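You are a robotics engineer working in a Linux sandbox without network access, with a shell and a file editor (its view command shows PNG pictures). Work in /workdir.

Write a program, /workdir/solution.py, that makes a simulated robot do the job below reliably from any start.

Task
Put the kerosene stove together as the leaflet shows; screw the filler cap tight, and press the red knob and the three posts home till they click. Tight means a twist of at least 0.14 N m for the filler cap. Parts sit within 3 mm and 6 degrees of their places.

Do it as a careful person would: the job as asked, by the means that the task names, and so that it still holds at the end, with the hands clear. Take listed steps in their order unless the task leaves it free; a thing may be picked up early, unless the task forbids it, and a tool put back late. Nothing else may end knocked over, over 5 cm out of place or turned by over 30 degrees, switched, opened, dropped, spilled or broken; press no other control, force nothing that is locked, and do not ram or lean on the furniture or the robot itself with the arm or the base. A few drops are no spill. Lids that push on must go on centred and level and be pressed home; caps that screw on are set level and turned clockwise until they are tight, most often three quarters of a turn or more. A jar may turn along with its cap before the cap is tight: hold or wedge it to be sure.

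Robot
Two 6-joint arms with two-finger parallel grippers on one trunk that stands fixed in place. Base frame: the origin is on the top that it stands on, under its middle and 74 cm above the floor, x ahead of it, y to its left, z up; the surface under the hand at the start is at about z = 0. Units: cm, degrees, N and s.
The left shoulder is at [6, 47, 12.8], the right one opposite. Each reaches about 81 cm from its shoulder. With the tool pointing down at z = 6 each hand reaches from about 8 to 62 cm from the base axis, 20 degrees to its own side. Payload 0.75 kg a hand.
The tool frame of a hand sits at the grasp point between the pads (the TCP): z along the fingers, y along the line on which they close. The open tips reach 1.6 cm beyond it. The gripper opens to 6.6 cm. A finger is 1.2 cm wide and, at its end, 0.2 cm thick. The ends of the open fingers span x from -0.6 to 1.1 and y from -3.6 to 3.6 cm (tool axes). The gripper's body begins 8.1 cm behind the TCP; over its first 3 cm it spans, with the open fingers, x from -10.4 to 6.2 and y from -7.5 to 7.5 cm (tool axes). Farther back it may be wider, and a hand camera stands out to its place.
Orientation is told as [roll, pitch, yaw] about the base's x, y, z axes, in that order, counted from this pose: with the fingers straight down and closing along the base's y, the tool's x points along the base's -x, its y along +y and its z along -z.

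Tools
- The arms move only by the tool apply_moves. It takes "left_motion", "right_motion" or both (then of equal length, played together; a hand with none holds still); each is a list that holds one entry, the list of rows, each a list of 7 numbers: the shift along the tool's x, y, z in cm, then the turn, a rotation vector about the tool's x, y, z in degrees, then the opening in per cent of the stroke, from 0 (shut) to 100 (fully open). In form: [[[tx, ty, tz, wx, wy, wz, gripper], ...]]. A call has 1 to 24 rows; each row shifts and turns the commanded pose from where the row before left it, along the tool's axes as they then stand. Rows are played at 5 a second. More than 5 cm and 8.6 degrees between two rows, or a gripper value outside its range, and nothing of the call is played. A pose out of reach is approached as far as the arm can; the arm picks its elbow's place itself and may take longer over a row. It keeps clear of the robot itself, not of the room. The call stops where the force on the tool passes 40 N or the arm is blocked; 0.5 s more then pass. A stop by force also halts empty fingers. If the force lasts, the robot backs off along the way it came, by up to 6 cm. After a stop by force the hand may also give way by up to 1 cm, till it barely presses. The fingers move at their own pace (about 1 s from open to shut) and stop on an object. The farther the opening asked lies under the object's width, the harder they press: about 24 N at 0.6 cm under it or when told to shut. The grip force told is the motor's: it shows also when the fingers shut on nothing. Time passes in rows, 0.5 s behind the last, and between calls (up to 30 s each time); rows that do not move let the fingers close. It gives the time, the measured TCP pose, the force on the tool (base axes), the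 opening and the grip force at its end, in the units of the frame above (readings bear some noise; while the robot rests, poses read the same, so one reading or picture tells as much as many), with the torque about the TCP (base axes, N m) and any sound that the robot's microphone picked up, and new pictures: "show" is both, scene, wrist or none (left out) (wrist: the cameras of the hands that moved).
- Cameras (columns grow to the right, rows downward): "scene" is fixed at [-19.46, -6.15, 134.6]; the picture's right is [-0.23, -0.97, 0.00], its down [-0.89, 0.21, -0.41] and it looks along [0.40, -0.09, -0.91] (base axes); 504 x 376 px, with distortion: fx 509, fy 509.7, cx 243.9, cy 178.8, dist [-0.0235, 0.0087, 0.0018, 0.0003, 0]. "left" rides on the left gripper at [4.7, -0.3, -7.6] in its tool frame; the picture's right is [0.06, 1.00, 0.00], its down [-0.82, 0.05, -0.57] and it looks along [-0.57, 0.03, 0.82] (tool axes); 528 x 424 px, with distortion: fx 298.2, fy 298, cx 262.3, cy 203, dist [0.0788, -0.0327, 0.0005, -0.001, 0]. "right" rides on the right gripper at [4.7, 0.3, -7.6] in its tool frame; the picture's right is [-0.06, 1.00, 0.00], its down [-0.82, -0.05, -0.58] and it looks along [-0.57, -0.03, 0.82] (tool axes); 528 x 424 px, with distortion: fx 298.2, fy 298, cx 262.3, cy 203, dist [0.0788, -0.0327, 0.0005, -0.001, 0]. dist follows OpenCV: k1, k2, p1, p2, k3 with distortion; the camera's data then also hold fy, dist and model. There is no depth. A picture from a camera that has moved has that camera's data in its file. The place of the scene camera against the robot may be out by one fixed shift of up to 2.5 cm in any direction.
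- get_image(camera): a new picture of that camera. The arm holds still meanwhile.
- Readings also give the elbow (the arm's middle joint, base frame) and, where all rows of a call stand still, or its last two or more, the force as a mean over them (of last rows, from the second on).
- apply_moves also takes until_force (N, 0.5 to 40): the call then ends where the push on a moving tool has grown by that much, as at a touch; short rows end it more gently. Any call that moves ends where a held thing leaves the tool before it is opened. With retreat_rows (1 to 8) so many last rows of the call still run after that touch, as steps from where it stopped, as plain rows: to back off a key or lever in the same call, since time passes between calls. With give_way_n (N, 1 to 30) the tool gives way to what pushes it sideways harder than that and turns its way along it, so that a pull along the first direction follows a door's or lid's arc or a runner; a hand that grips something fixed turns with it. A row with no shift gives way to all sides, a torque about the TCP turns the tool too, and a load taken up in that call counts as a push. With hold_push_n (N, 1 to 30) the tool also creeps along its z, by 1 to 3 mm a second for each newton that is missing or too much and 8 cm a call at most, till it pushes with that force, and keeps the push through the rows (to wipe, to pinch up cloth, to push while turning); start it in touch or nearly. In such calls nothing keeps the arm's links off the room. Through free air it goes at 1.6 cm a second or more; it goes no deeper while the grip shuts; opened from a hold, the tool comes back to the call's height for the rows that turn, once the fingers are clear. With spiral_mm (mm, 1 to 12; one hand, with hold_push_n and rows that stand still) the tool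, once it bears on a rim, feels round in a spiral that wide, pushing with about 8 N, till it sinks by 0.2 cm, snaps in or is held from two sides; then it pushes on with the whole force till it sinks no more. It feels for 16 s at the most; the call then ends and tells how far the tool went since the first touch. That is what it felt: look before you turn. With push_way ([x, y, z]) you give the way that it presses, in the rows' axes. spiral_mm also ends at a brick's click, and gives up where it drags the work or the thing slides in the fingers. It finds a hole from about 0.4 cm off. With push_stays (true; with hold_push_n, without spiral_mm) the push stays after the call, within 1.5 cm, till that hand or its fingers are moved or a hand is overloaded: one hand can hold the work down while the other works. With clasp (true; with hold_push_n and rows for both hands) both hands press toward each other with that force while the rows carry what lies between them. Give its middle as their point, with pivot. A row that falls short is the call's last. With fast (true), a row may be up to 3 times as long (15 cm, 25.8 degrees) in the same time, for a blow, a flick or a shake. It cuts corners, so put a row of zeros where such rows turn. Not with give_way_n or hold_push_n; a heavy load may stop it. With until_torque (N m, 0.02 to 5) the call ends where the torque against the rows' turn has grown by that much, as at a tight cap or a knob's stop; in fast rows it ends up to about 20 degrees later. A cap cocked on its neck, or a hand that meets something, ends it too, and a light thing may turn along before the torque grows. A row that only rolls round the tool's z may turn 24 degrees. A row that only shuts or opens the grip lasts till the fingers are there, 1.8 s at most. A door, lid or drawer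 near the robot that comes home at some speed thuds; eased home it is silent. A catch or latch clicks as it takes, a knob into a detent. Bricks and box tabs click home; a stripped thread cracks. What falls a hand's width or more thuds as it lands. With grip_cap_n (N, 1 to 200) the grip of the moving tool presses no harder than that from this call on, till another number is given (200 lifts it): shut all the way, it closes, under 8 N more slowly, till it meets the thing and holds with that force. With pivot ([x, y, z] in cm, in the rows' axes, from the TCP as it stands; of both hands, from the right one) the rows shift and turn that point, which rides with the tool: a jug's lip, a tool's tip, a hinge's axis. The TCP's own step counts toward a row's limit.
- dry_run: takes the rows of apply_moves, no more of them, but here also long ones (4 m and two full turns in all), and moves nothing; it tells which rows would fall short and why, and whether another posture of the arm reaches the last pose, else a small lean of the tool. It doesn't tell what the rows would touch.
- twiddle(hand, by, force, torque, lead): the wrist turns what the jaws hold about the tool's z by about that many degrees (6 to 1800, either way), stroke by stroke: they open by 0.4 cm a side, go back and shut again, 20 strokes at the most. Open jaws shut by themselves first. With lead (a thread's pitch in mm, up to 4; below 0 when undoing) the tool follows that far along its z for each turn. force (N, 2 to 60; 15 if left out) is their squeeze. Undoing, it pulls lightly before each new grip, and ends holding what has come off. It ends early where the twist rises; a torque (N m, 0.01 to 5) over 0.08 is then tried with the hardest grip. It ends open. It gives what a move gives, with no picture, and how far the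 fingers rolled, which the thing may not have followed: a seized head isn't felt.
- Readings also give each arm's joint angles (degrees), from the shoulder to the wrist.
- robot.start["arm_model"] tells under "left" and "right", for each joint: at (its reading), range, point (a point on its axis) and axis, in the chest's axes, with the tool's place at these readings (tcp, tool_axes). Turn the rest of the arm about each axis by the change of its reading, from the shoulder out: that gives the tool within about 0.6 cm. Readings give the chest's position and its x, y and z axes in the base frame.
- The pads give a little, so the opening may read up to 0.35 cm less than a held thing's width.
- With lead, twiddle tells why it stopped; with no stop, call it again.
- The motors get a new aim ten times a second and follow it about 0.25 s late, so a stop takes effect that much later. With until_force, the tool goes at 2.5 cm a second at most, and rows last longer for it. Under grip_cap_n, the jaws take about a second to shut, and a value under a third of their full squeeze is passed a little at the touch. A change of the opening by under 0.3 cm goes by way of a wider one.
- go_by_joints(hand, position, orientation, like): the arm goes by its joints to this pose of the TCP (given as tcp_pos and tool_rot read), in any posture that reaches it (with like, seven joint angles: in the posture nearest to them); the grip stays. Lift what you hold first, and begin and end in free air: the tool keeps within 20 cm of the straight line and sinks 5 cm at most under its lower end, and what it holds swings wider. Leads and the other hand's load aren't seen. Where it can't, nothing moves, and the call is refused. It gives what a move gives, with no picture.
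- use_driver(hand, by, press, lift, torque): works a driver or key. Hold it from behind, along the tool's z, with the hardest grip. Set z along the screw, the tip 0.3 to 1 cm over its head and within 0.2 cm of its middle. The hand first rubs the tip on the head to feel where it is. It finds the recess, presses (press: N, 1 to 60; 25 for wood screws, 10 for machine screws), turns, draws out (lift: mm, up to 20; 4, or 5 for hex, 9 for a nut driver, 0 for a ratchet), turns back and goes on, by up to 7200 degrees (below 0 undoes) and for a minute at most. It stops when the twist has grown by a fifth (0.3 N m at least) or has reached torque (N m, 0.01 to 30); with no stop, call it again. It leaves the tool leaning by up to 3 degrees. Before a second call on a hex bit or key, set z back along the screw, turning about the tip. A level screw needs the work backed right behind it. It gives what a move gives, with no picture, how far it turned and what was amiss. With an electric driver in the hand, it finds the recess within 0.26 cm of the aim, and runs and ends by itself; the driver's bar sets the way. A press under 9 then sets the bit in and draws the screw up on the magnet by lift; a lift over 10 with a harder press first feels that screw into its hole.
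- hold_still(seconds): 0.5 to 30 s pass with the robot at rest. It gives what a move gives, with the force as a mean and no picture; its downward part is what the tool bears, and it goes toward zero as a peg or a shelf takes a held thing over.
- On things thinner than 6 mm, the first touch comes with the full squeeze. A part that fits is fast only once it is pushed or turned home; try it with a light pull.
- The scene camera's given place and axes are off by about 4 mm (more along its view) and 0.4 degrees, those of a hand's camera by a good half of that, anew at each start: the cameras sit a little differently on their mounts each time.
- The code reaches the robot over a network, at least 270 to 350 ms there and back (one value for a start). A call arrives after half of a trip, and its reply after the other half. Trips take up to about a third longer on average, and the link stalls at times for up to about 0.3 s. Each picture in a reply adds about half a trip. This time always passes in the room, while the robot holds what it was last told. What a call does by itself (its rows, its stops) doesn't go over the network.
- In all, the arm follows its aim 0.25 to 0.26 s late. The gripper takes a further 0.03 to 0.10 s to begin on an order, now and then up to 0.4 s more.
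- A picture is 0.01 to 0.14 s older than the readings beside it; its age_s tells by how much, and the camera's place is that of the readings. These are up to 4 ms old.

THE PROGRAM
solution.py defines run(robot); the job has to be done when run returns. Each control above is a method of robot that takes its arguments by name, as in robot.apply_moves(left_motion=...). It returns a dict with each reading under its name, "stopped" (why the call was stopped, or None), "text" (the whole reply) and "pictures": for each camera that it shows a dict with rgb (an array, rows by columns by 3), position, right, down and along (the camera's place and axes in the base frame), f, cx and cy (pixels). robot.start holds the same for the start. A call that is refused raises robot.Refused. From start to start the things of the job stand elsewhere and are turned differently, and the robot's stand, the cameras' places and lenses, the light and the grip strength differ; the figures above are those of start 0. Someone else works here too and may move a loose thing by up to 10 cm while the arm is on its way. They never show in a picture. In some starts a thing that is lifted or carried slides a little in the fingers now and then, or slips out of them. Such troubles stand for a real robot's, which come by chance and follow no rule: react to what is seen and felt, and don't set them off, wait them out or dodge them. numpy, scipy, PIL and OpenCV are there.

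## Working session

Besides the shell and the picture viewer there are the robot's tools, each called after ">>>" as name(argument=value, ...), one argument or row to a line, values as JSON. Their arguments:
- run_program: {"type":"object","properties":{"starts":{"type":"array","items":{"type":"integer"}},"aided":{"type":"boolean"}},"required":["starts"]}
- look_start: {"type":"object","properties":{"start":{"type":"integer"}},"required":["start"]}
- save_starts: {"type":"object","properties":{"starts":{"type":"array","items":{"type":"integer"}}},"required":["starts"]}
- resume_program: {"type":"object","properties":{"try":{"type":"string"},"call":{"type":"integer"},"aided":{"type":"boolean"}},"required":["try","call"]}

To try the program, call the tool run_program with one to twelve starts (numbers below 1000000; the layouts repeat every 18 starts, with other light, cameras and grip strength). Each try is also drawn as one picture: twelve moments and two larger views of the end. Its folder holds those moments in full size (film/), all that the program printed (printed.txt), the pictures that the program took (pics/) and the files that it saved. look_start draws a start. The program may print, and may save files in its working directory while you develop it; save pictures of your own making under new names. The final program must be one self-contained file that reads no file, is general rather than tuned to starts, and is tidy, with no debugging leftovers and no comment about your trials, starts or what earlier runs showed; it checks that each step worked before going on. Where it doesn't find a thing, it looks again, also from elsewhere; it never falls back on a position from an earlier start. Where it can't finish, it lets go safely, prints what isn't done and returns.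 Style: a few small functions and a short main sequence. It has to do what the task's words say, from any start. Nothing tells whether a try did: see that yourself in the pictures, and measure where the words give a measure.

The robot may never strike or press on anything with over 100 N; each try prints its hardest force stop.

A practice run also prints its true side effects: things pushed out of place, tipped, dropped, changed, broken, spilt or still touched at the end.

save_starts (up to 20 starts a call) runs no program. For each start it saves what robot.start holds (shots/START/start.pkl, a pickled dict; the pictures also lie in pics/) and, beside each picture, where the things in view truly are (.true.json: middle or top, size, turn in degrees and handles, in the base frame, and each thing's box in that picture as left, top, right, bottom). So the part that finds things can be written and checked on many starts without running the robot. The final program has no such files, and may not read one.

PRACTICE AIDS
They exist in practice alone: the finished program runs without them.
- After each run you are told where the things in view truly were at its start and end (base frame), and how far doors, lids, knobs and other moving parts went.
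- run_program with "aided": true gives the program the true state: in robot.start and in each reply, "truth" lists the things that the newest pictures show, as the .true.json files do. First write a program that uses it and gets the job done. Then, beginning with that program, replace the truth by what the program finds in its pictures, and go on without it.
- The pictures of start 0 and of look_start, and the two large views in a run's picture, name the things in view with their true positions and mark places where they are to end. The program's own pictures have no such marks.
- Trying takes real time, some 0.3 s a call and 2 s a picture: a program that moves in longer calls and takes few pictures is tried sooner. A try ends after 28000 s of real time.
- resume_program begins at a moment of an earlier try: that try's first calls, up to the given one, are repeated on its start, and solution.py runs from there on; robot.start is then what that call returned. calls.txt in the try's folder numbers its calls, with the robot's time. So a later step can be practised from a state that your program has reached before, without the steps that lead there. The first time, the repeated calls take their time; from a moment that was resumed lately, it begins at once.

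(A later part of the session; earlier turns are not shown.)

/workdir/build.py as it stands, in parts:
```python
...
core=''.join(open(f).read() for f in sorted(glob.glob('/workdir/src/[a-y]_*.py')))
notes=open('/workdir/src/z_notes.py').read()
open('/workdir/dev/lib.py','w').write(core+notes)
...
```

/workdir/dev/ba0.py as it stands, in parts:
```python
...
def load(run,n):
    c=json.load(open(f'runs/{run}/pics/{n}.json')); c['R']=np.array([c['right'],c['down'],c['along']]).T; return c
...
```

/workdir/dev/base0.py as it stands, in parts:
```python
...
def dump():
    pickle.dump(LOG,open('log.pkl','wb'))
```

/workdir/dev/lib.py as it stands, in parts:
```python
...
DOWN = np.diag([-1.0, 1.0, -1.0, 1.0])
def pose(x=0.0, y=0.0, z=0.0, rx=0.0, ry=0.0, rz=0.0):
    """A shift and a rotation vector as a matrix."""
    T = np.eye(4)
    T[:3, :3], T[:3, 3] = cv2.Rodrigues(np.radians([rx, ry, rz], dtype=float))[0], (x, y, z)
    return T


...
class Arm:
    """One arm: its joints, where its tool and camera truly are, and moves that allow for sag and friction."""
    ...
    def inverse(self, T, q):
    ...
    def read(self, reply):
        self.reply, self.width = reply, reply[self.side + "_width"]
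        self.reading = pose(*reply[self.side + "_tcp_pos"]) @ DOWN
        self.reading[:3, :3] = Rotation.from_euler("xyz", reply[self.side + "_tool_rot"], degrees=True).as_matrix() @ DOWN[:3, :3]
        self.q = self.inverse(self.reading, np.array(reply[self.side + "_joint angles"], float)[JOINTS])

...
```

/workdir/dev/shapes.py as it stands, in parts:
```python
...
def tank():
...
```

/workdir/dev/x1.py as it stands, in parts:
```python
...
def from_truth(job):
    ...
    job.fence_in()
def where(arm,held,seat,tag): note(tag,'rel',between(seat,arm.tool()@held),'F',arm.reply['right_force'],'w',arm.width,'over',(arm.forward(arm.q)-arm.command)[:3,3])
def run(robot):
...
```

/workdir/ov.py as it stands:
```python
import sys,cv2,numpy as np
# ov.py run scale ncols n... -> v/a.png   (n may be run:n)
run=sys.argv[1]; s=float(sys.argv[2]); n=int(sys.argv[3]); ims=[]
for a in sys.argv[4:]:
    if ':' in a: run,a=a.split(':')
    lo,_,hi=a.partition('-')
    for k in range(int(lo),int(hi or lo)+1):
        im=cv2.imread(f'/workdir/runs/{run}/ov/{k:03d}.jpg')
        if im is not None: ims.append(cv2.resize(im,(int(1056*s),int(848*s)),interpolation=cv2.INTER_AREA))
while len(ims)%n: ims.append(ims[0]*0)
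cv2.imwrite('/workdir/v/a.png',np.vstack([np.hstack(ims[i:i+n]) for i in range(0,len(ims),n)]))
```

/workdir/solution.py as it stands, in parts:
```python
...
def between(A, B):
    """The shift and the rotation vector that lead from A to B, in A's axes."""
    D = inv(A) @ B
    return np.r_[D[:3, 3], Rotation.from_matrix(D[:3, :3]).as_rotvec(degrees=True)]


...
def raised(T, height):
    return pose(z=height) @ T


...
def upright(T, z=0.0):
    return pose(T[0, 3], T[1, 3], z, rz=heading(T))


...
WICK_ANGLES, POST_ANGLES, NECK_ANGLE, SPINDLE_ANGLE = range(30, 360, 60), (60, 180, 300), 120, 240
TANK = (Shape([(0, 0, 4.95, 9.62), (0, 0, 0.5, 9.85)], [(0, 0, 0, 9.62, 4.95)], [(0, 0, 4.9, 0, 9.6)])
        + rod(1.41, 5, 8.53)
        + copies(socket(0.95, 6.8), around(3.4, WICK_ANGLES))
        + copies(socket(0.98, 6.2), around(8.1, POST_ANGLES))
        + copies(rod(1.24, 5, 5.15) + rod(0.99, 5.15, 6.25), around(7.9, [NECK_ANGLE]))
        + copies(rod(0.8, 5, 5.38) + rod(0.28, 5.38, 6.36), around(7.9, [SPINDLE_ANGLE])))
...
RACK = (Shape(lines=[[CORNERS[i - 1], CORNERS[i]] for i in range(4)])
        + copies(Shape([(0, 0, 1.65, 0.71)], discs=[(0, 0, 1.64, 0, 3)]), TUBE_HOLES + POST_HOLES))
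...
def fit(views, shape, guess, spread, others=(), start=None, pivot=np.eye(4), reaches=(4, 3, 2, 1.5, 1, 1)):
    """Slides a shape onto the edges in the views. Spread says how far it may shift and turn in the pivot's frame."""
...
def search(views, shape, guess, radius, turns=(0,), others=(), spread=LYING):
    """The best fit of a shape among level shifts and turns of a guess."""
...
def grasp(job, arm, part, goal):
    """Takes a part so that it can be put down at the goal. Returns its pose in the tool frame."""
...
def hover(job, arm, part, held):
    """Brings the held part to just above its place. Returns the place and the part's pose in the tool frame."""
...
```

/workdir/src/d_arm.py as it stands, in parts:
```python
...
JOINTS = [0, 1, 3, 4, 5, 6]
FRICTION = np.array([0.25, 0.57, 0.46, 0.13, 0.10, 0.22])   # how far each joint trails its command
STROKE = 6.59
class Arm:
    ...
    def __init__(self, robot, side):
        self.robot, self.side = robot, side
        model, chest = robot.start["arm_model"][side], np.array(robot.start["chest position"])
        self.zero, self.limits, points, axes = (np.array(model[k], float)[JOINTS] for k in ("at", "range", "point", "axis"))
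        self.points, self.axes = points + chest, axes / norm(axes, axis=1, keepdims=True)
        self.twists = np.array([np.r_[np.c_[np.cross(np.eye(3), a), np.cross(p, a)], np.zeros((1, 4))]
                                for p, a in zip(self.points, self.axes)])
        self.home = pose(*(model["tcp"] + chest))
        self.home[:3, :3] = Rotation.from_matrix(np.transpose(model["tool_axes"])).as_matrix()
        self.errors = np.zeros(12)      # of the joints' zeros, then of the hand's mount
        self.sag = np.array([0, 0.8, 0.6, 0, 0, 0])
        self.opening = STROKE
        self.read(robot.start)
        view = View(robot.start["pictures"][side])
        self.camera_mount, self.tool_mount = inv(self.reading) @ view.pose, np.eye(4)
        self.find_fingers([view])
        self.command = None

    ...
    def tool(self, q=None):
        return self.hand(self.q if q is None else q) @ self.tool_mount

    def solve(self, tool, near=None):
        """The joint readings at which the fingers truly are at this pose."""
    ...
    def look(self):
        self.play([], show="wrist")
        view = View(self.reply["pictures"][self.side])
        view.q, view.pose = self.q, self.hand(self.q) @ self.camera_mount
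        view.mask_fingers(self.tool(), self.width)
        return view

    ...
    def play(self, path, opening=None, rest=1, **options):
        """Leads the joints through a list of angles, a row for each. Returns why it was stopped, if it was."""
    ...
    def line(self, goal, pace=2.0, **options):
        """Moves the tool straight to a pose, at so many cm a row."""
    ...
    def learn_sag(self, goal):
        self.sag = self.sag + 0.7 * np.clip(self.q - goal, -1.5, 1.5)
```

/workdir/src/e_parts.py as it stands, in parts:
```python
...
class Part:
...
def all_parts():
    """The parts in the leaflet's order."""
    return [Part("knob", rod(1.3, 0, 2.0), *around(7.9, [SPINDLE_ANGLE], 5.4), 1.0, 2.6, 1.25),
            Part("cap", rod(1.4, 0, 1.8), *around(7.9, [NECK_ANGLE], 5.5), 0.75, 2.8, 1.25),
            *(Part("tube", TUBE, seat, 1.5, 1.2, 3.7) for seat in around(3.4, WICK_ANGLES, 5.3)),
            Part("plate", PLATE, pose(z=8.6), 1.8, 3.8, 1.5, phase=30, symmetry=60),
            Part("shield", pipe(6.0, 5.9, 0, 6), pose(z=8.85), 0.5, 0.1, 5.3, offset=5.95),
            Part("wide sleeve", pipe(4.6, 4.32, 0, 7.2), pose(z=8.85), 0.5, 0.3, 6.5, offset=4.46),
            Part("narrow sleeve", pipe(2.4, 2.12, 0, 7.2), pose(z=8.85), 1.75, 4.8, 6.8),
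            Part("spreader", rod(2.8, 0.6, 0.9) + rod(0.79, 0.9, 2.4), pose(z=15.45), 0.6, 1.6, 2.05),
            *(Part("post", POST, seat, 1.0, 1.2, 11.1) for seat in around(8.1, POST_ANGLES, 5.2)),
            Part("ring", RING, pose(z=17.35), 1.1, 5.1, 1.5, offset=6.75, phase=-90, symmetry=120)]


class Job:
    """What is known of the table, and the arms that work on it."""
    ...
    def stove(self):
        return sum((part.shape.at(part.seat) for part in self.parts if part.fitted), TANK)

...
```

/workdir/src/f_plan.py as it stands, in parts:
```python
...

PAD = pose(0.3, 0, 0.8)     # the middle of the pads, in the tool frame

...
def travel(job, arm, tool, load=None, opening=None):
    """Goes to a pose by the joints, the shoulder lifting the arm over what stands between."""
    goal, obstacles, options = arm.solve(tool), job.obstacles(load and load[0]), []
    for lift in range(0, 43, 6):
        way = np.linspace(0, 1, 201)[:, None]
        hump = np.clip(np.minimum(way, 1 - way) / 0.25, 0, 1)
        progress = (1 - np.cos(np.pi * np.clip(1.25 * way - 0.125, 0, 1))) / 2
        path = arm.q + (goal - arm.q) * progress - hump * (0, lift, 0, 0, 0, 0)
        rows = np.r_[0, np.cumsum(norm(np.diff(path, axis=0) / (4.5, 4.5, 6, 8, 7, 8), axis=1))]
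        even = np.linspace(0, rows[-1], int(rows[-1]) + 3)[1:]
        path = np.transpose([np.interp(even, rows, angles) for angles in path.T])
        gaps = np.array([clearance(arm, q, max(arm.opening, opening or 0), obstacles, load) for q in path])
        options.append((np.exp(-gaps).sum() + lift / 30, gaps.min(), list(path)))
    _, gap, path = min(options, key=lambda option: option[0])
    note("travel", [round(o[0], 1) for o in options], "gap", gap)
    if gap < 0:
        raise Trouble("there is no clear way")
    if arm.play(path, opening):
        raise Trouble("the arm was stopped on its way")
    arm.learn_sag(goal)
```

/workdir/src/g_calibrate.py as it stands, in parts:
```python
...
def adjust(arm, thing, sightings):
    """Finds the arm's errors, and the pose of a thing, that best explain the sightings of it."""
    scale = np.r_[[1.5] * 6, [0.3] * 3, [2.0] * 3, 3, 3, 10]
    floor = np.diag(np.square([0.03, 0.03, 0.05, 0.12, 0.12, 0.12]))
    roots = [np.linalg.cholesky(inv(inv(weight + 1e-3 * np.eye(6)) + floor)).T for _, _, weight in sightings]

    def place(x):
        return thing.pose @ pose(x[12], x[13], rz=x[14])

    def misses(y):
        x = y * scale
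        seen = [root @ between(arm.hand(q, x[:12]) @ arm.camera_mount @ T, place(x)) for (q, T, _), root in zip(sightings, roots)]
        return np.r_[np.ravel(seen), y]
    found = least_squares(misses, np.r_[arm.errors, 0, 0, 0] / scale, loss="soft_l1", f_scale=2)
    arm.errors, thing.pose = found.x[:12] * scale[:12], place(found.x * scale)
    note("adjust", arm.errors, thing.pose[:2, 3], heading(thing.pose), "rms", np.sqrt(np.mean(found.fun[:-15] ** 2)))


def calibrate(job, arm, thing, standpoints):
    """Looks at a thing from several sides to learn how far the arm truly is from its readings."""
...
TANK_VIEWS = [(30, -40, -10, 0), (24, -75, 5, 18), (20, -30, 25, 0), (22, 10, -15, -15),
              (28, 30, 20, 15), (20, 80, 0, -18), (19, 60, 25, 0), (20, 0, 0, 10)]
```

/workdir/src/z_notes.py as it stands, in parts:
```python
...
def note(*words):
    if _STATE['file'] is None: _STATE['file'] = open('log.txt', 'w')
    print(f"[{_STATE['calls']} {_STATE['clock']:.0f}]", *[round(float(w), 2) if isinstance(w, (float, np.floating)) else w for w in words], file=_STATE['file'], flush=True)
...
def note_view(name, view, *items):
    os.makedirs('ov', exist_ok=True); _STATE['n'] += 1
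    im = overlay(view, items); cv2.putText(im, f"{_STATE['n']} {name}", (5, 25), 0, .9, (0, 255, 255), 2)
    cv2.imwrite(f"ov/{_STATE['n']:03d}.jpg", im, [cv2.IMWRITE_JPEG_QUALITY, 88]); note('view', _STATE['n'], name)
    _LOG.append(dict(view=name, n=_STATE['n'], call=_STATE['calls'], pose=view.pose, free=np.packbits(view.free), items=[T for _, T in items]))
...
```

View /workdir/v/a.png

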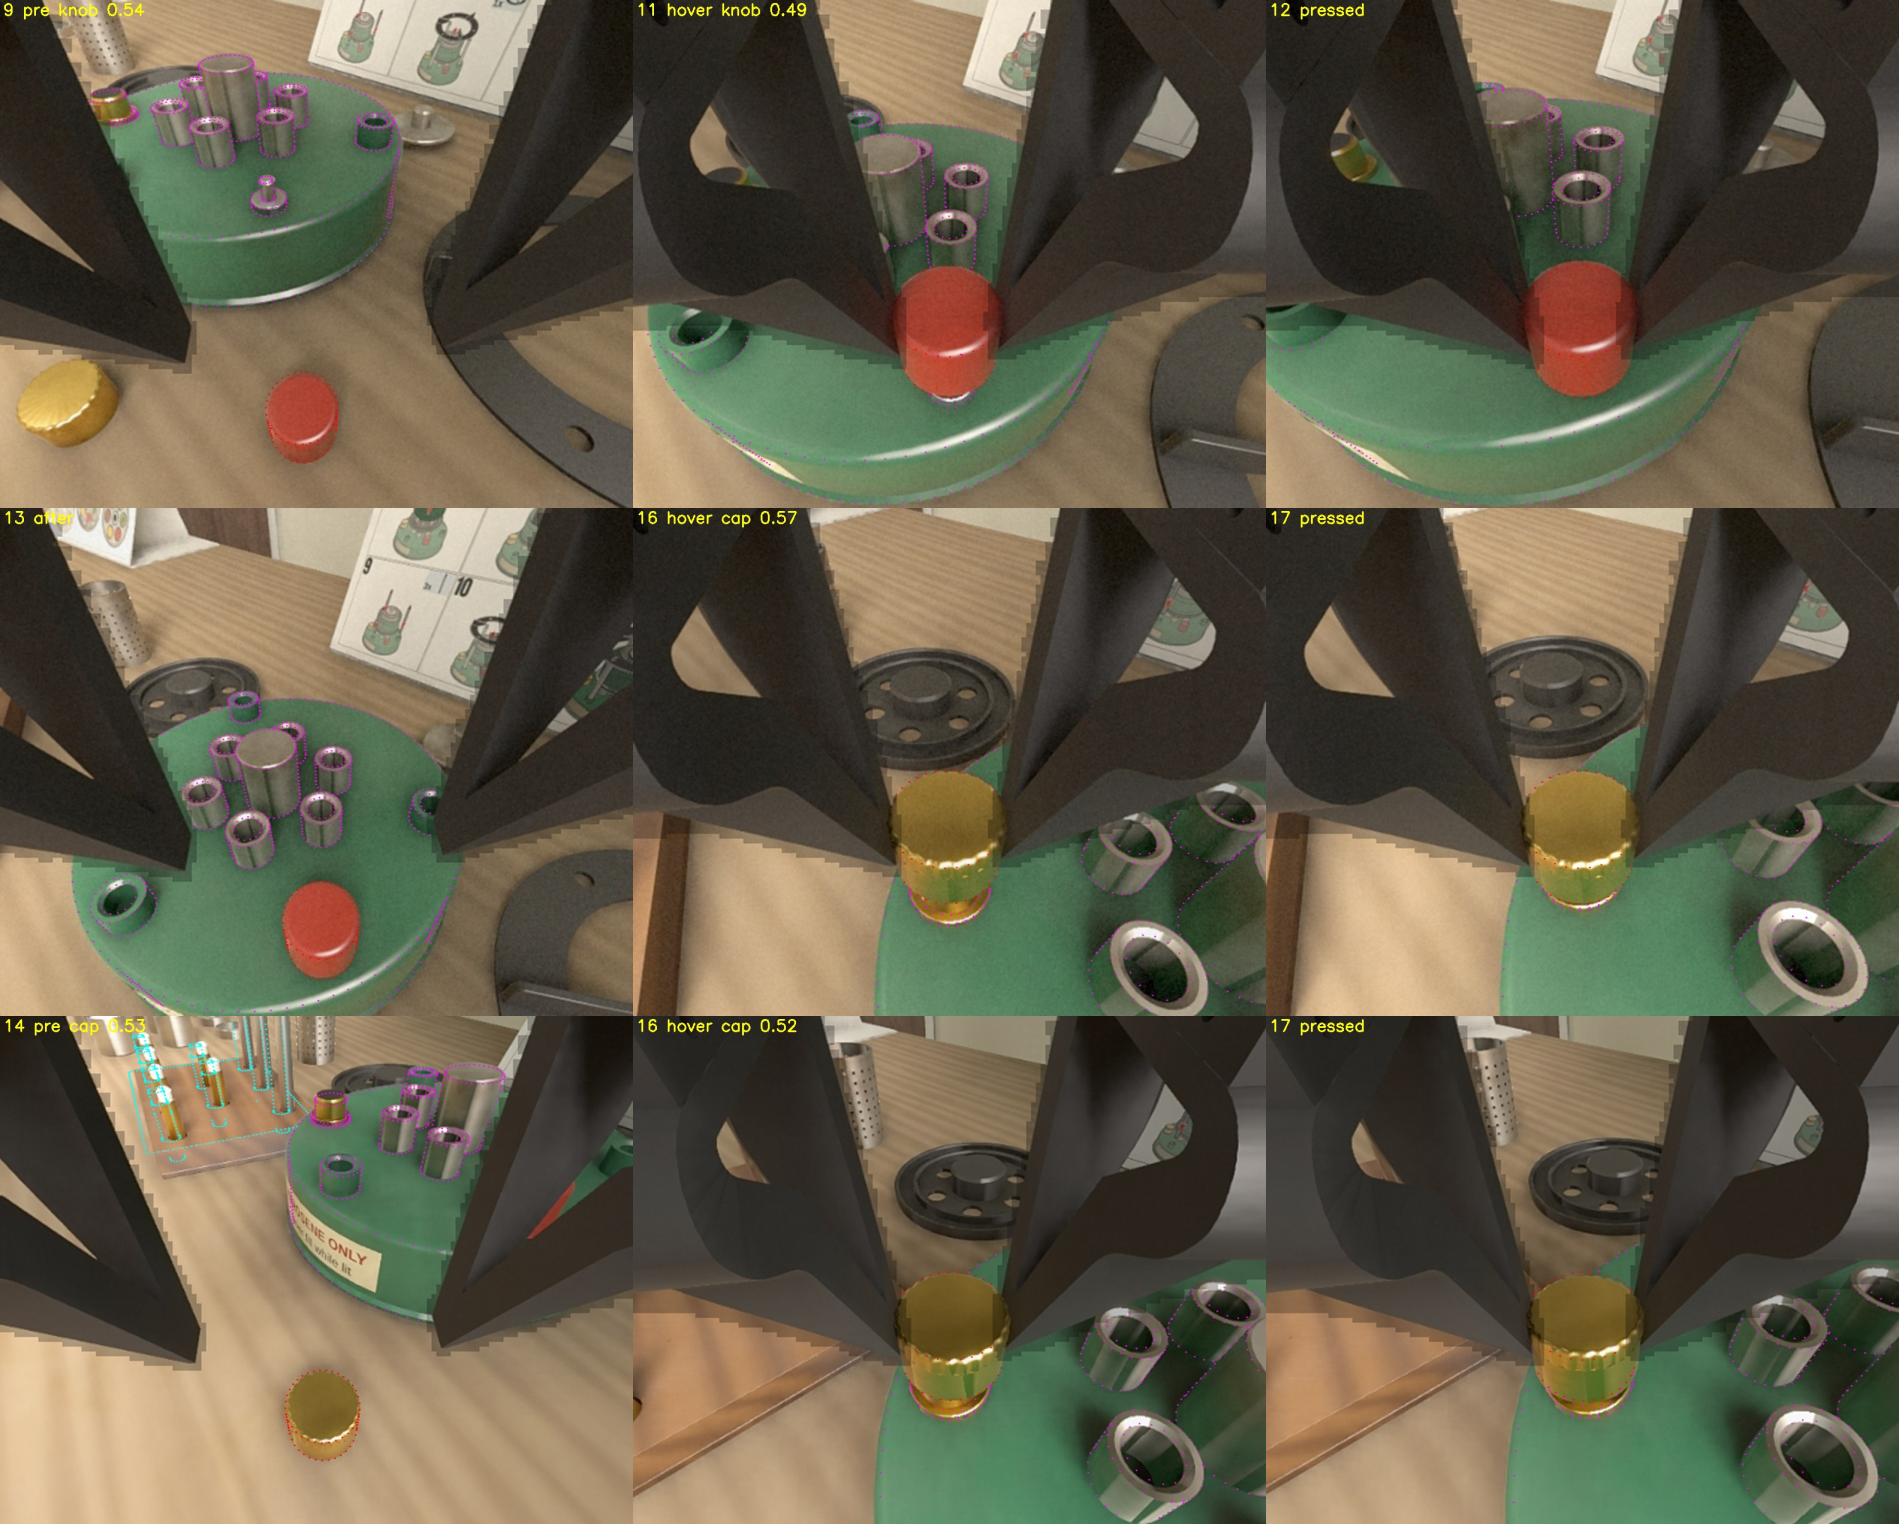

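View /workdir/runs/007_start9/film.png

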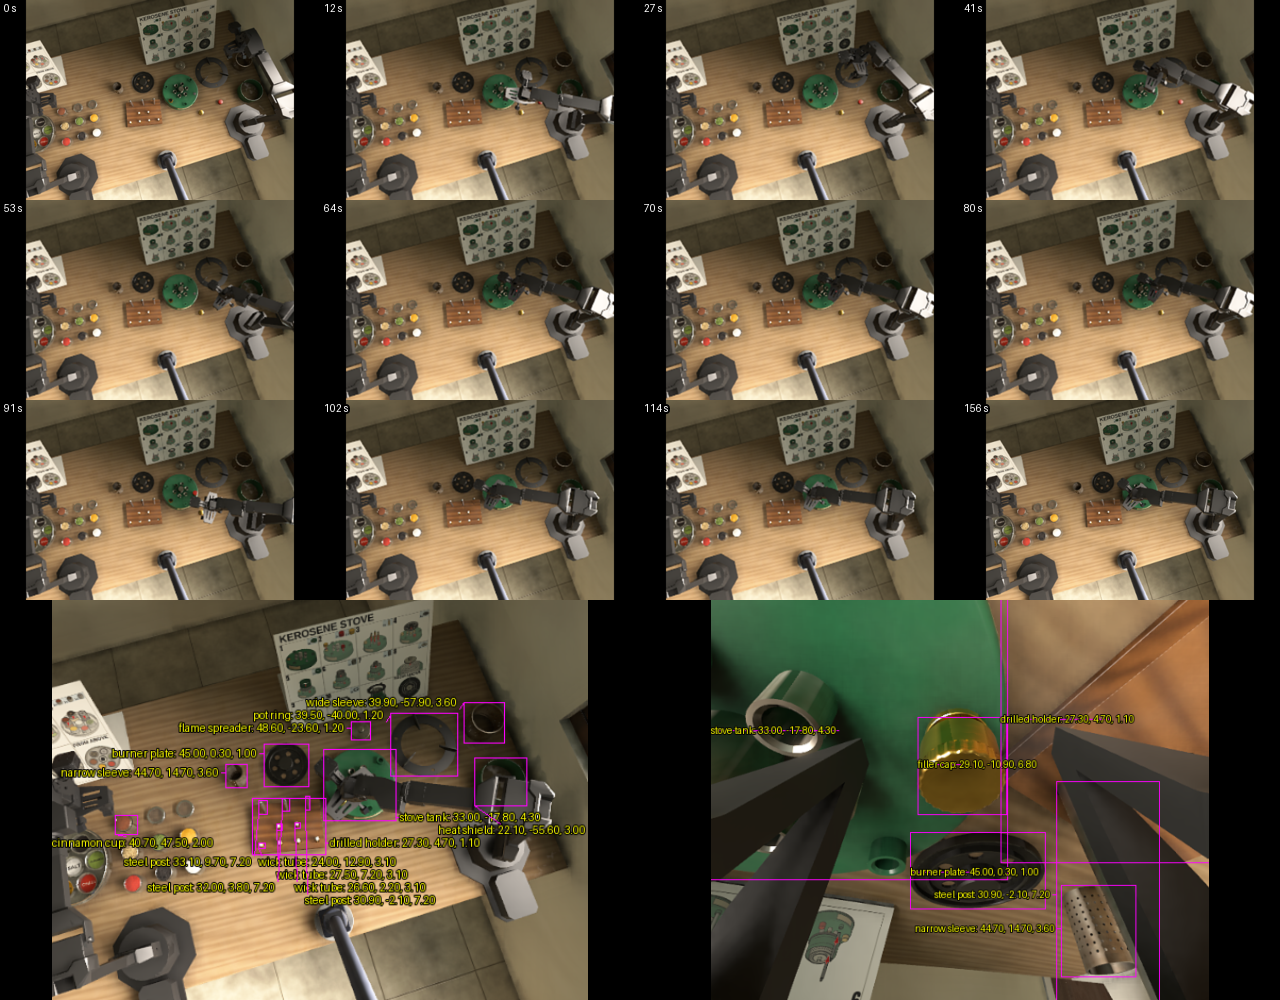

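```bash
cd /workdir/dev; cat > an7.py <<'E'
from lib import *
import sys
class R: pass
def table(run):
    L=pickle.load(open(f'/workdir/runs/{run}/log.pkl','rb')); r=R(); r.start=L[0]['start']; a=Arm(r,'right'); cmd=None; out=[]; qc=a.q
    for l in L:
        if 'name' not in l: continue
        kw=l['kw']
        if kw.get('hand','right')!='right' or 'left_motion' in kw: continue
        q0=a.q; a.read(l['r']); path=[qc]
        if l['name']=='go_by_joints':
            cmd=pose(*kw['position']); cmd[:3,:3]=Rotation.from_euler('xyz',kw['orientation'],degrees=True).as_matrix()@DOWN[:3,:3]; qc=a.inverse(cmd,a.q); continue
        if l['name']!='apply_moves' or l['r']['stopped'] or 'short by' in l['r']['text']: cmd=a.reading; qc=a.q; continue
        for row in kw['right_motion'][0]:
            cmd=cmd@pose(*row[:6]); qc=a.inverse(cmd,qc); path.append(qc)
        d=np.diff(path,axis=0); mv=np.where(abs(d).max(1)>1e-3)[0]
        out.append(dict(call=l['call'],lag=a.q-qc,last=d[mv[-1]] if len(mv) else 0*qc,dq=a.q-q0,q=a.q,rows=len(d),still=len(d)-1-(mv[-1] if len(mv) else -1)))
    return out
if __name__=='__main__':
    for o in table(sys.argv[1]): print(o['call'],o['rows'],o['still'],'last',o['last'].round(1),'dq',o['dq'].round(2),'lag',o['lag'])
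E
python3 an7.py 007_start4 | cut -c1-200
```

```text
2 12 1 last [ 3.4  1.3 -0.5  0.6 -0.2  2.9] dq [37.65 14.41 -6.09  6.66 -1.9  31.82] lag [-0.4   0.61  0.62 -0.27  0.2  -0.45]
3 1 1 last [0. 0. 0. 0. 0. 0.] dq [ 0.01  0.02 -0.04  0.    0.02  0.01] lag [-0.39  0.62  0.58 -0.26  0.23 -0.43]
4 15 1 last [ 0.8 -1.5  2.8 -0.9 -3.2  3.3] dq [ 11.22 -21.7   39.97 -11.81 -44.42  45.51] lag [-0.5   1.02  0.1   0.5   0.06 -0.55]
5 1 1 last [ 0. -0.  0. -0.  0.  0.] dq [ 0.01  0.04 -0.04 -0.01  0.1   0.02] lag [-0.48  1.06  0.06  0.49  0.16 -0.53]
6 8 1 last [ 1.   0.4  1.3 -2.9 -1.3 -4. ] dq [  6.91   2.87   9.09 -20.33  -8.99 -28.01] lag [-0.49  0.3  -0.11  0.43  0.2   0.1 ]
7 1 1 last [ 0. -0.  0. -0.  0.  0.] dq [ 0.06  0.04  0.   -0.1   0.07  0.13] lag [-0.42  0.34 -0.11  0.33  0.27  0.23]
8 16 1 last [-0.4  1.7 -2.8  0.6  3.1 -4. ] dq [ -5.09  25.85 -41.39   8.87  45.9  -60.05] lag [ 0.19  0.2   1.35  0.08 -0.42  0.18]
9 1 1 last [ 0.  0.  0. -0.  0. -0.] dq [-0.01  0.05 -0.09 -0.    0.04 -0.02] lag [ 0.18  0.25  1.26  0.08 -0.39  0.16]
10 18 1 last [-2.6 -1.1  1.3  2.3 -0.8 -4.1] dq [-44.62 -18.59  21.38  38.35 -13.39 -69.12] lag [ 0.27  0.98  0.   -0.53  0.21  0.35]
11 1 1 last [ 0. -0.  0.  0.  0. -0.] dq [-0.11 -0.1   0.17  0.   -0.06 -0.03] lag [ 0.17  0.88  0.18 -0.53  0.15  0.32]
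12 11 1 last [ 2.9 -0.5  1.1 -2.6 -3.  -1.3] dq [ 28.89  -4.41  11.2  -26.26 -29.38 -13.42] lag [-0.31  1.19 -0.05  0.14  0.4   0.16]
13 1 1 last [ 0. -0.  0. -0.  0. -0.] dq [ 0.01 -0.    0.07 -0.01 -0.08 -0.29] lag [-0.3   1.18  0.02  0.13  0.33 -0.14]
14 9 1 last [-2.4  1.4 -0.7  3.7  1.4 -1.4] dq [-18.98  11.07  -5.34  29.33  11.13 -10.86] lag [ 0.34 -0.12  1.29 -0.59 -0.21  0.59]
15 1 1 last [ 0.  0.  0.  0.  0. -0.] dq [ 0.    0.03 -0.06 -0.01  0.03  0.01] lag [ 0.34 -0.09  1.23 -0.59 -0.19  0.61]
16 14 1 last [ 1.1  0.1 -0.8 -1.3  1.   6.4] dq [ 14.11   1.24 -10.47 -16.51  12.52  82.62] lag [-0.23  0.46  0.99 -0.11 -0.08 -0.07]
17 1 1 last [ 0.  0.  0.  0.  0. -0.] dq [ 0.    0.03 -0.12 -0.    0.09  0.02] lag [-0.23  0.49  0.87 -0.12  0.   -0.06]
18 12 1 last [ 0.1 -2.2  3.6 -0.9 -2.3  0.5] dq [  0.78 -24.56  39.43  -9.44 -25.75   5.77] lag [-0.31  0.77 -0.08 -0.17  0.08 -0.2 ]
19 1 1 last [ 0. -0.  0. -0.  0. -0.] dq [-0.   -0.02  0.04  0.   -0.02 -0.  ] lag [-0.31  0.75 -0.04 -0.17  0.07 -0.2 ]
20 3 1 last [ 0.7  2.8  1.5 -0.1 -3.8  0.7] dq [ 1.29  5.76  2.79 -0.09 -7.09  1.44] lag [-0.38  0.29 -0.36 -0.12  0.55 -0.21]
21 4 1 last [ 0.   1.8  0.8  0.  -2.8 -0. ] dq [-0.03  5.58  2.31  0.35 -8.07 -0.47] lag [-0.44  0.32 -0.4  -0.04  0.39 -0.29]
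22 5 4 last [-0.4 -0.1 -0.8  0.2  0.4 -0.4] dq [ 0.09  0.01 -0.08  0.29  0.39 -0.25] lag [ 0.06  0.42  0.36 -0.    0.38 -0.18]
23 4 1 last [-0.  -2.  -1.4 -0.1  3.4  0.1] dq [-0.08 -6.65 -3.8   0.18 10.35 -0.3 ] lag [-0.11  0.92  0.87  0.24 -0.12 -0.74]
24 9 1 last [ 0.   3.8 -0.2  0.   0.1  0. ] dq [  2.97   9.29 -21.78  -0.85  12.81   3.45] lag [-0.46  0.06  1.07  0.1   0.06 -0.5 ]
25 2 1 last [ 0.1  1.2  2.8 -0.2 -3.6  0.2] dq [-0.04  1.44  1.46 -0.12 -3.31  0.01] lag [-0.63  0.35 -0.26  0.2   0.36 -0.71]
26 1 1 last [ 0. -0.  0. -0.  0. -0.] dq [ 0.02  0.04 -0.01 -0.01  0.07  0.02] lag [-0.61  0.39 -0.27  0.19  0.43 -0.69]
27 2 1 last [-0.1  0.8  1.9  0.4 -2.8 -0.2] dq [ 0.2   0.87  1.74  0.02 -2.6   0.34] lag [-0.34  0.45 -0.41 -0.19  0.68 -0.19]
28 1 1 last [ 0. -0.  0. -0.  0. -0.] dq [ 0.01 -0.02  0.06 -0.   -0.05  0.02] lag [-0.32  0.44 -0.35 -0.19  0.63 -0.17]
29 2 1 last [-0.1 -0.5 -0.5 -0.3  0.4 -0.4] dq [-0.05  0.02  0.02 -0.2   0.05 -0.23] lag [-0.27  0.98  0.14 -0.04  0.33 -0.04]
30 2 1 last [-0.1  0.   0.   0.3 -0.1  0.1] dq [-0.04 -0.09 -0.02  0.35  0.03 -0.04] lag [-0.26  0.87  0.1  -0.01  0.46 -0.15]
31 1 0 last [-0.   0.8  0.8  0.  -0.7  0. ] dq [ 0.    0.02  0.72 -0.03 -0.84  0.14] lag [-0.22  0.13  0.06 -0.08  0.34 -0.03]
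32 1 0 last [-0.   0.3  0.3  0.  -0.6 -0. ] dq [-0.02  0.37  0.13  0.23 -0.59 -0.05] lag [-0.24  0.2  -0.13  0.15  0.36 -0.07]
33 1 0 last [-0.   0.3  0.3  0.  -0.6 -0. ] dq [-0.01  0.25  0.19  0.   -0.34 -0.1 ] lag [-0.24  0.15 -0.25  0.15  0.64 -0.16]
34 1 0 last [-0.   0.3  0.3  0.  -0.6 -0. ] dq [-0.05  0.2   0.16  0.01 -0.76  0.07] lag [-0.29  0.05 -0.4   0.15  0.49 -0.09]
35 1 0 last [-0.   0.3  0.3  0.  -0.6 -0. ] dq [ 0.02  0.57  0.46 -0.16 -0.83  0.13] lag [-0.27  0.3  -0.25 -0.01  0.28  0.05]
36 1 0 last [-0.   0.3  0.3  0.  -0.6 -0. ] dq [-0.09  0.25  0.26  0.03 -0.61 -0.2 ] lag [-0.36  0.23 -0.29  0.01  0.29 -0.14]
37 1 0 last [-0.   0.3  0.3  0.  -0.6 -0. ] dq [-0.   -0.04  0.08  0.01 -0.14 -0.  ] lag [-0.37 -0.14 -0.5   0.01  0.77 -0.13]
38 1 0 last [-0.   0.3  0.3  0.  -0.6 -0. ] dq [ 0.01 -0.09  0.14  0.01 -0.26  0.01] lag [-0.36 -0.56 -0.64  0.01  1.13 -0.12]
39 1 0 last [-0.   0.3  0.3  0.  -0.6 -0. ] dq [ 0.06  0.01  0.25  0.   -0.56  0.07] lag [-0.31 -0.9  -0.67  0.01  1.2  -0.04]
40 1 0 last [-0.   0.3  0.3  0.  -0.6 -0. ] dq [ 0.    0.06  0.24  0.01 -0.6   0.01] lag [-0.3  -1.19 -0.7   0.01  1.23 -0.02]
41 1 0 last [-0.   0.4  0.3  0.  -0.6 -0. ] dq [-0.06  0.12  0.15 -0.01 -0.36  0.05] lag [-0.37 -1.42 -0.83 -0.    1.49  0.04]
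42 1 1 last [ 0. -0.  0. -0.  0. -0.] dq [ 0.    0.04 -0.02 -0.   -0.02  0.  ] lag [-0.37 -1.39 -0.85 -0.    1.47  0.04]
43 2 1 last [-0.1 -2.3 -1.   0.   1.   0.2] dq [-0.02 -0.12  0.14  0.04 -0.22 -0.13] lag [-0.24  0.84  0.27 -0.01  0.25 -0.32]
44 4 3 last [-0.  -0.1  0.1  0.  -0.2 -0.1] dq [ 0.1   0.02 -0.    0.22 -0.2   0.16] lag [-0.12  0.98  0.12  0.18  0.27 -0.03]
45 3 1 last [-0.  -1.4 -1.7 -0.   3.1  0.1] dq [ 0.04 -3.62 -2.39 -0.16  5.4   0.16] lag [-0.18  0.95  1.37 -0.04 -0.43 -0.37]
46 3 1 last [-0.  -1.1 -1.9 -0.   3.   0. ] dq [-0.   -2.87 -3.2  -0.03  5.67  0.01] lag [-0.23  1.08  1.09  0.03 -0.08 -0.45]
47 1 1 last [ 0. -0.  0. -0.  0. -0.] dq [ 0.    0.01 -0.07  0.    0.06 -0.  ] lag [-0.23  1.08  1.02  0.03 -0.02 -0.45]
48 7 1 last [ 2.8 -1.   2.7 -0.2 -1.3  0.4] dq [16.64 -6.55 16.48 -0.88 -8.5   2.03] lag [-0.66  0.85  0.12  0.29  0.1  -0.89]
49 1 1 last [ 0. -0.  0. -0.  0.  0.] dq [ 0.03 -0.04  0.03 -0.01  0.    0.03] lag [-0.63  0.81  0.15  0.29  0.11 -0.86]
50 3 1 last [ 0.7  2.7  1.  -0.2 -3.3  1. ] dq [ 1.66  5.98  2.21 -0.94 -7.22  2.62] lag [-0.35  0.72 -0.   -0.24 -0.31 -0.03]
51 4 1 last [-0.1  1.5  0.7  0.1 -2.3 -0.2] dq [-0.13  4.73  2.2  -0.08 -7.04 -0.02] lag [ 0.04  0.27  0.04 -0.49 -0.01  0.29]
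52 5 4 last [ 0.4 -0.2 -0.4 -0.6 -0.2  0.8] dq [-0.07 -0.02  0.06  0.05 -0.15 -0.3 ] lag [-0.42  0.46  0.51  0.15 -0.01 -0.83]
53 4 1 last [-0.  -1.9 -1.3  0.1  3.2 -0.1] dq [ 0.11 -6.41 -3.41  0.32  9.73 -0.07] lag [-0.25  0.91  0.98  0.1   0.01 -0.12]
54 14 1 last [-0.   3.8 -0.4 -0.   0.2  0.1] dq [ -3.77  24.03 -41.17  -1.73  18.13  11.29] lag [-0.04  0.33  1.38  0.01 -0.33 -0.5 ]
55 2 1 last [ 0.1  0.8  2.6  0.4 -3.1 -0.5] dq [-0.02  1.03  1.11  0.21 -2.41 -0.06] lag [-0.13  0.54 -0.1  -0.14  0.33 -0.1 ]
56 1 1 last [ 0.  0.  0. -0.  0.  0.] dq [-0.   -0.03  0.08 -0.   -0.05  0.  ] lag [-0.13  0.51 -0.02 -0.14  0.28 -0.1 ]
57 2 1 last [ 0.2  0.8  1.4 -0.4 -2.3  0.6] dq [-0.05  0.77  1.44  0.01 -2.34 -0.  ] lag [-0.34  0.43 -0.02  0.25  0.21 -0.68]
58 1 1 last [ 0.  0.  0. -0.  0.  0.] dq [ 0.   -0.    0.06 -0.   -0.06  0.01] lag [-0.34  0.43  0.05  0.25  0.14 -0.67]
59 1 0 last [-0.   0.2  0.3  0.1 -0.6 -0.2] dq [ 0.05  0.31  0.05 -0.02 -0.35  0.08] lag [-0.27  0.52 -0.25  0.08  0.38 -0.4 ]
60 1 0 last [-0.   0.2  0.3 -0.  -0.5  0. ] dq [-0.    0.2   0.32  0.   -0.42  0.03] lag [-0.27  0.49 -0.22  0.09  0.48 -0.4 ]
61 1 0 last [-0.   0.2  0.3 -0.  -0.5  0. ] dq [-0.01  0.16  0.46 -0.04 -0.61  0.15] lag [-0.28  0.41 -0.04  0.07  0.38 -0.28]
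62 1 0 last [-0.   0.2  0.3 -0.  -0.5  0. ] dq [-0.06  0.16  0.14 -0.01 -0.3  -0.03] lag [-0.34  0.33 -0.18  0.07  0.6  -0.34]
63 1 0 last [-0.   0.2  0.3 -0.  -0.5  0. ] dq [-0. -0. -0.  0.  0. -0.] lag [-0.34  0.09 -0.45  0.09  1.11 -0.36]
64 1 1 last [ 0.  0.  0. -0.  0.  0.] dq [ 0.01 -0.05  0.09 -0.03 -0.13  0.03] lag [-0.33  0.04 -0.36  0.06  0.98 -0.33]
65 2 1 last [-0.  -1.  -0.8 -0.   0.9  0.1] dq [ 0.01  0.02 -0.03 -0.02  0.02  0.12] lag [-0.3   1.02  0.43  0.06  0.13 -0.3 ]
```

```bash
cd /workdir
python3 - <<'E'
s=open('src/d_arm.py').read()
s=s.replace("[0.25, 0.57, 0.46, 0.13, 0.10, 0.22]","[0.27, 0.45, 0.52, 0.18, 0.2, 0.25]").replace("0.7 * np.clip(self.q - goal, -1.5, 1.5)","0.35 * np.clip(self.q - goal, -1.5, 1.5)").replace("[0, 0.8, 0.6, 0, 0, 0]","[0, 0.7, 0.55, 0, 0.05, 0]")
open('src/d_arm.py','w').write(s)
s=open('src/f_plan.py').read().replace("PAD = pose(0.3, 0, 0.8)","PAD = pose(0.2, 0, 0.8)").replace('[round(o[0], 1) for o in options]','np.array([o[0] for o in options])')
open('src/f_plan.py','w').write(s)
s=open('src/e_parts.py').read().replace("[SPINDLE_ANGLE], 5.4)","[SPINDLE_ANGLE], 5.35)").replace("[NECK_ANGLE], 5.5), 0.75","[NECK_ANGLE], 5.5), 0.75")
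open('src/e_parts.py','w').write(s)
s=open('src/g_calibrate.py').read().replace('note("adjust", arm.errors,','note("adjust", arm.errors, "fingers", between(np.eye(4), pose(*arm.errors[6:]) @ arm.tool_mount),')
open('src/g_calibrate.py','w').write(s)
s=open('src/z_notes.py').read()
s+='''def note_checkpoint(job, name):
    import copy
    os.makedirs('cp', exist_ok=True); r = job.robot
    job.robot = job.right.robot = job.left.robot = None; keep = [(a, a.reply) for a in (job.right, job.left)]
    for a, rep in keep: a.reply = {k: v for k, v in rep.items() if k != 'pictures'}
    state = {k: ([dict(vars(p), shape=None) for p in v] if k == 'parts' else dict(vars(v), shape=None) if isinstance(v, Part) else vars(v) if isinstance(v, Arm) else v) for k, v in vars(job).items() if k != 'views'}
    pickle.dump(state, open(f"cp/{_STATE['calls']}.pkl", 'wb')); note('CHECKPOINT', _STATE['calls'], name)
    job.robot = job.right.robot = job.left.robot = r
    for a, rep in keep: a.reply = rep
def restore(robot, path):
    state = pickle.load(open(path, 'rb')); job = Job.__new__(Job); vars(job).update(state); job.robot = robot
    for side in ('right', 'left'):
        a = Arm.__new__(Arm); vars(a).update(state[side]); a.robot = robot; setattr(job, side, a)
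    job.tank, job.rack, job.parts = Part('tank', TANK), Part('rack', RACK), all_parts()
    for p, d in zip([job.tank, job.rack, *job.parts], [state['tank'], state['rack'], *state['parts']]):
        p.pose, p.hole, p.fitted = d['pose'], d['hole'], d['fitted']
    return job
def note_truth(arm, *names):
    T = arm.reply.get('truth') or []
    note('truth', [(t['name'], t['centre'], t['foot_top_z'], t['tilt'], t['yaw']) for t in T if any(n in t['name'] for n in names)])
'''
open('src/z_notes.py','w').write(s)
s=open('dev/x1.py').read()
s=s[:s.index('def where')]
open('dev/x0.py','w').write(s)
E
cat > dev/x2.py <<'E'
def where(arm,held,seat,tag): note(tag,'rel',between(seat,arm.tool()@held),'F',arm.reply['right_force'],'M',arm.reply['right_moment'],'w',arm.width)
def lower(arm,held,seat,z):
    arm.line(raised(arm.tool(),z-(arm.tool()@held-seat)[2,3]),pace=.4); where(arm,held,seat,f'down {z:.2f}'); return (arm.tool()@held-seat)[2,3]
def twist(job,arm,part):
    seat=job.tank.pose@part.seat
    def at(q5,z):
        T=raised(seat,z)@pose(z=part.level+.8)@DOWN; q=arm.solve(T); return T@pose(rz=q5-q[5])
    for stroke in range(3):
        z=max(.3-.2*stroke,0)
        travel(job,arm,raised(at(-130,z),2.5),opening=4.2) if stroke==0 else arm.line(raised(arm.tool(),.3)) or [arm.line(at(a,z+.3)) for a in (0,-130)]
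        arm.line(at(-130,z),pace=.8); note('miss',between(at(-130,z),arm.tool()))
        arm.play([arm.q],opening=0,rest=3); arm.line(raised(arm.tool(),-.25))
        for k in range(4):
            rows=[[0,0,.008,0,0,13,0]]*5+[[0,0,0,0,0,0,0]]
            arm.read(arm.robot.apply_moves(right_motion=[rows],until_torque=.2))
            note('twist',stroke,k,'q5',arm.q[5],'rel',between(seat@pose(z=part.level+.8),arm.tool())[:3],'F',arm.reply['right_force'],'M',arm.reply['right_moment'],'w',arm.width,arm.reply['stopped'])
            if arm.reply['stopped']: arm.command=arm.reading; break
            for r in rows: arm.command=arm.command@pose(*r[:6])
        stopped=arm.reply['stopped']
        arm.play([arm.q],opening=4.2,rest=2)
        v=arm.look(); note_truth(arm,'cap','tank')
        if stopped: break
def fit_part(job,arm,part):
    held=grasp(job,arm,part,job.tank.pose@part.seat)
    seat,held=hover(job,arm,part,held)
    where(arm,held,seat,'hover')
    if part.depth>.8: lower(arm,held,seat,part.depth-.55)
    z=lower(arm,held,seat,{'knob':-.5,'cap':0,'post':-.7}.get(part.name,-.4))
    if part.name in('tube','post') and z<0.3: lower(arm,held,seat,z-.5)
    view=arm.look(); note_view('pressed',view,(part.shape,arm.tool()@held),(job.stove(),job.tank.pose))
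    arm.play([arm.q],opening=part.width+.7,rest=3); where(arm,held,seat,'opened')
    arm.line(raised(arm.tool(),3))
    if part.name=='cap':
        twist(job,arm,part); arm.line(raised(arm.tool(),3))
    arm.line(raised(arm.tool(),3),opening=STROKE)
    view=arm.look(); f=search([view],job.stove(),job.tank.pose,1,(-4,0,4),[(part.shape,seat)])
    note('tank after',f.score,f.points,between(job.tank.pose,f.pose)); loc=inv(job.tank.pose)@seat; job.tank.pose=upright(f.pose)
    g=fit([view],part.shape,f.pose@loc,(.1,.1,.5,2,2,2),[(job.stove(),f.pose)],reaches=(8,6,4,3,2,1,1))
    note('part after',g.score,g.points,between(f.pose@loc,g.pose)); note_view('after',view,(part.shape,g.pose),(job.stove(),f.pose))
    note_truth(arm,part.name,'tank')
    part.fitted=True
def run(robot):
    job=Job(robot); from_truth(job); arm=job.right
    calibrate(job,arm,job.tank,TANK_VIEWS)
    for part in job.parts:
        note_checkpoint(job,part.name)
        try: fit_part(job,arm,part)
        except Trouble as e:
            note('TROUBLE',e)
            if part.name!='narrow sleeve': raise
E
python3 build.py dev/x0.py dev/x2.py
```

```text
(no output)
```

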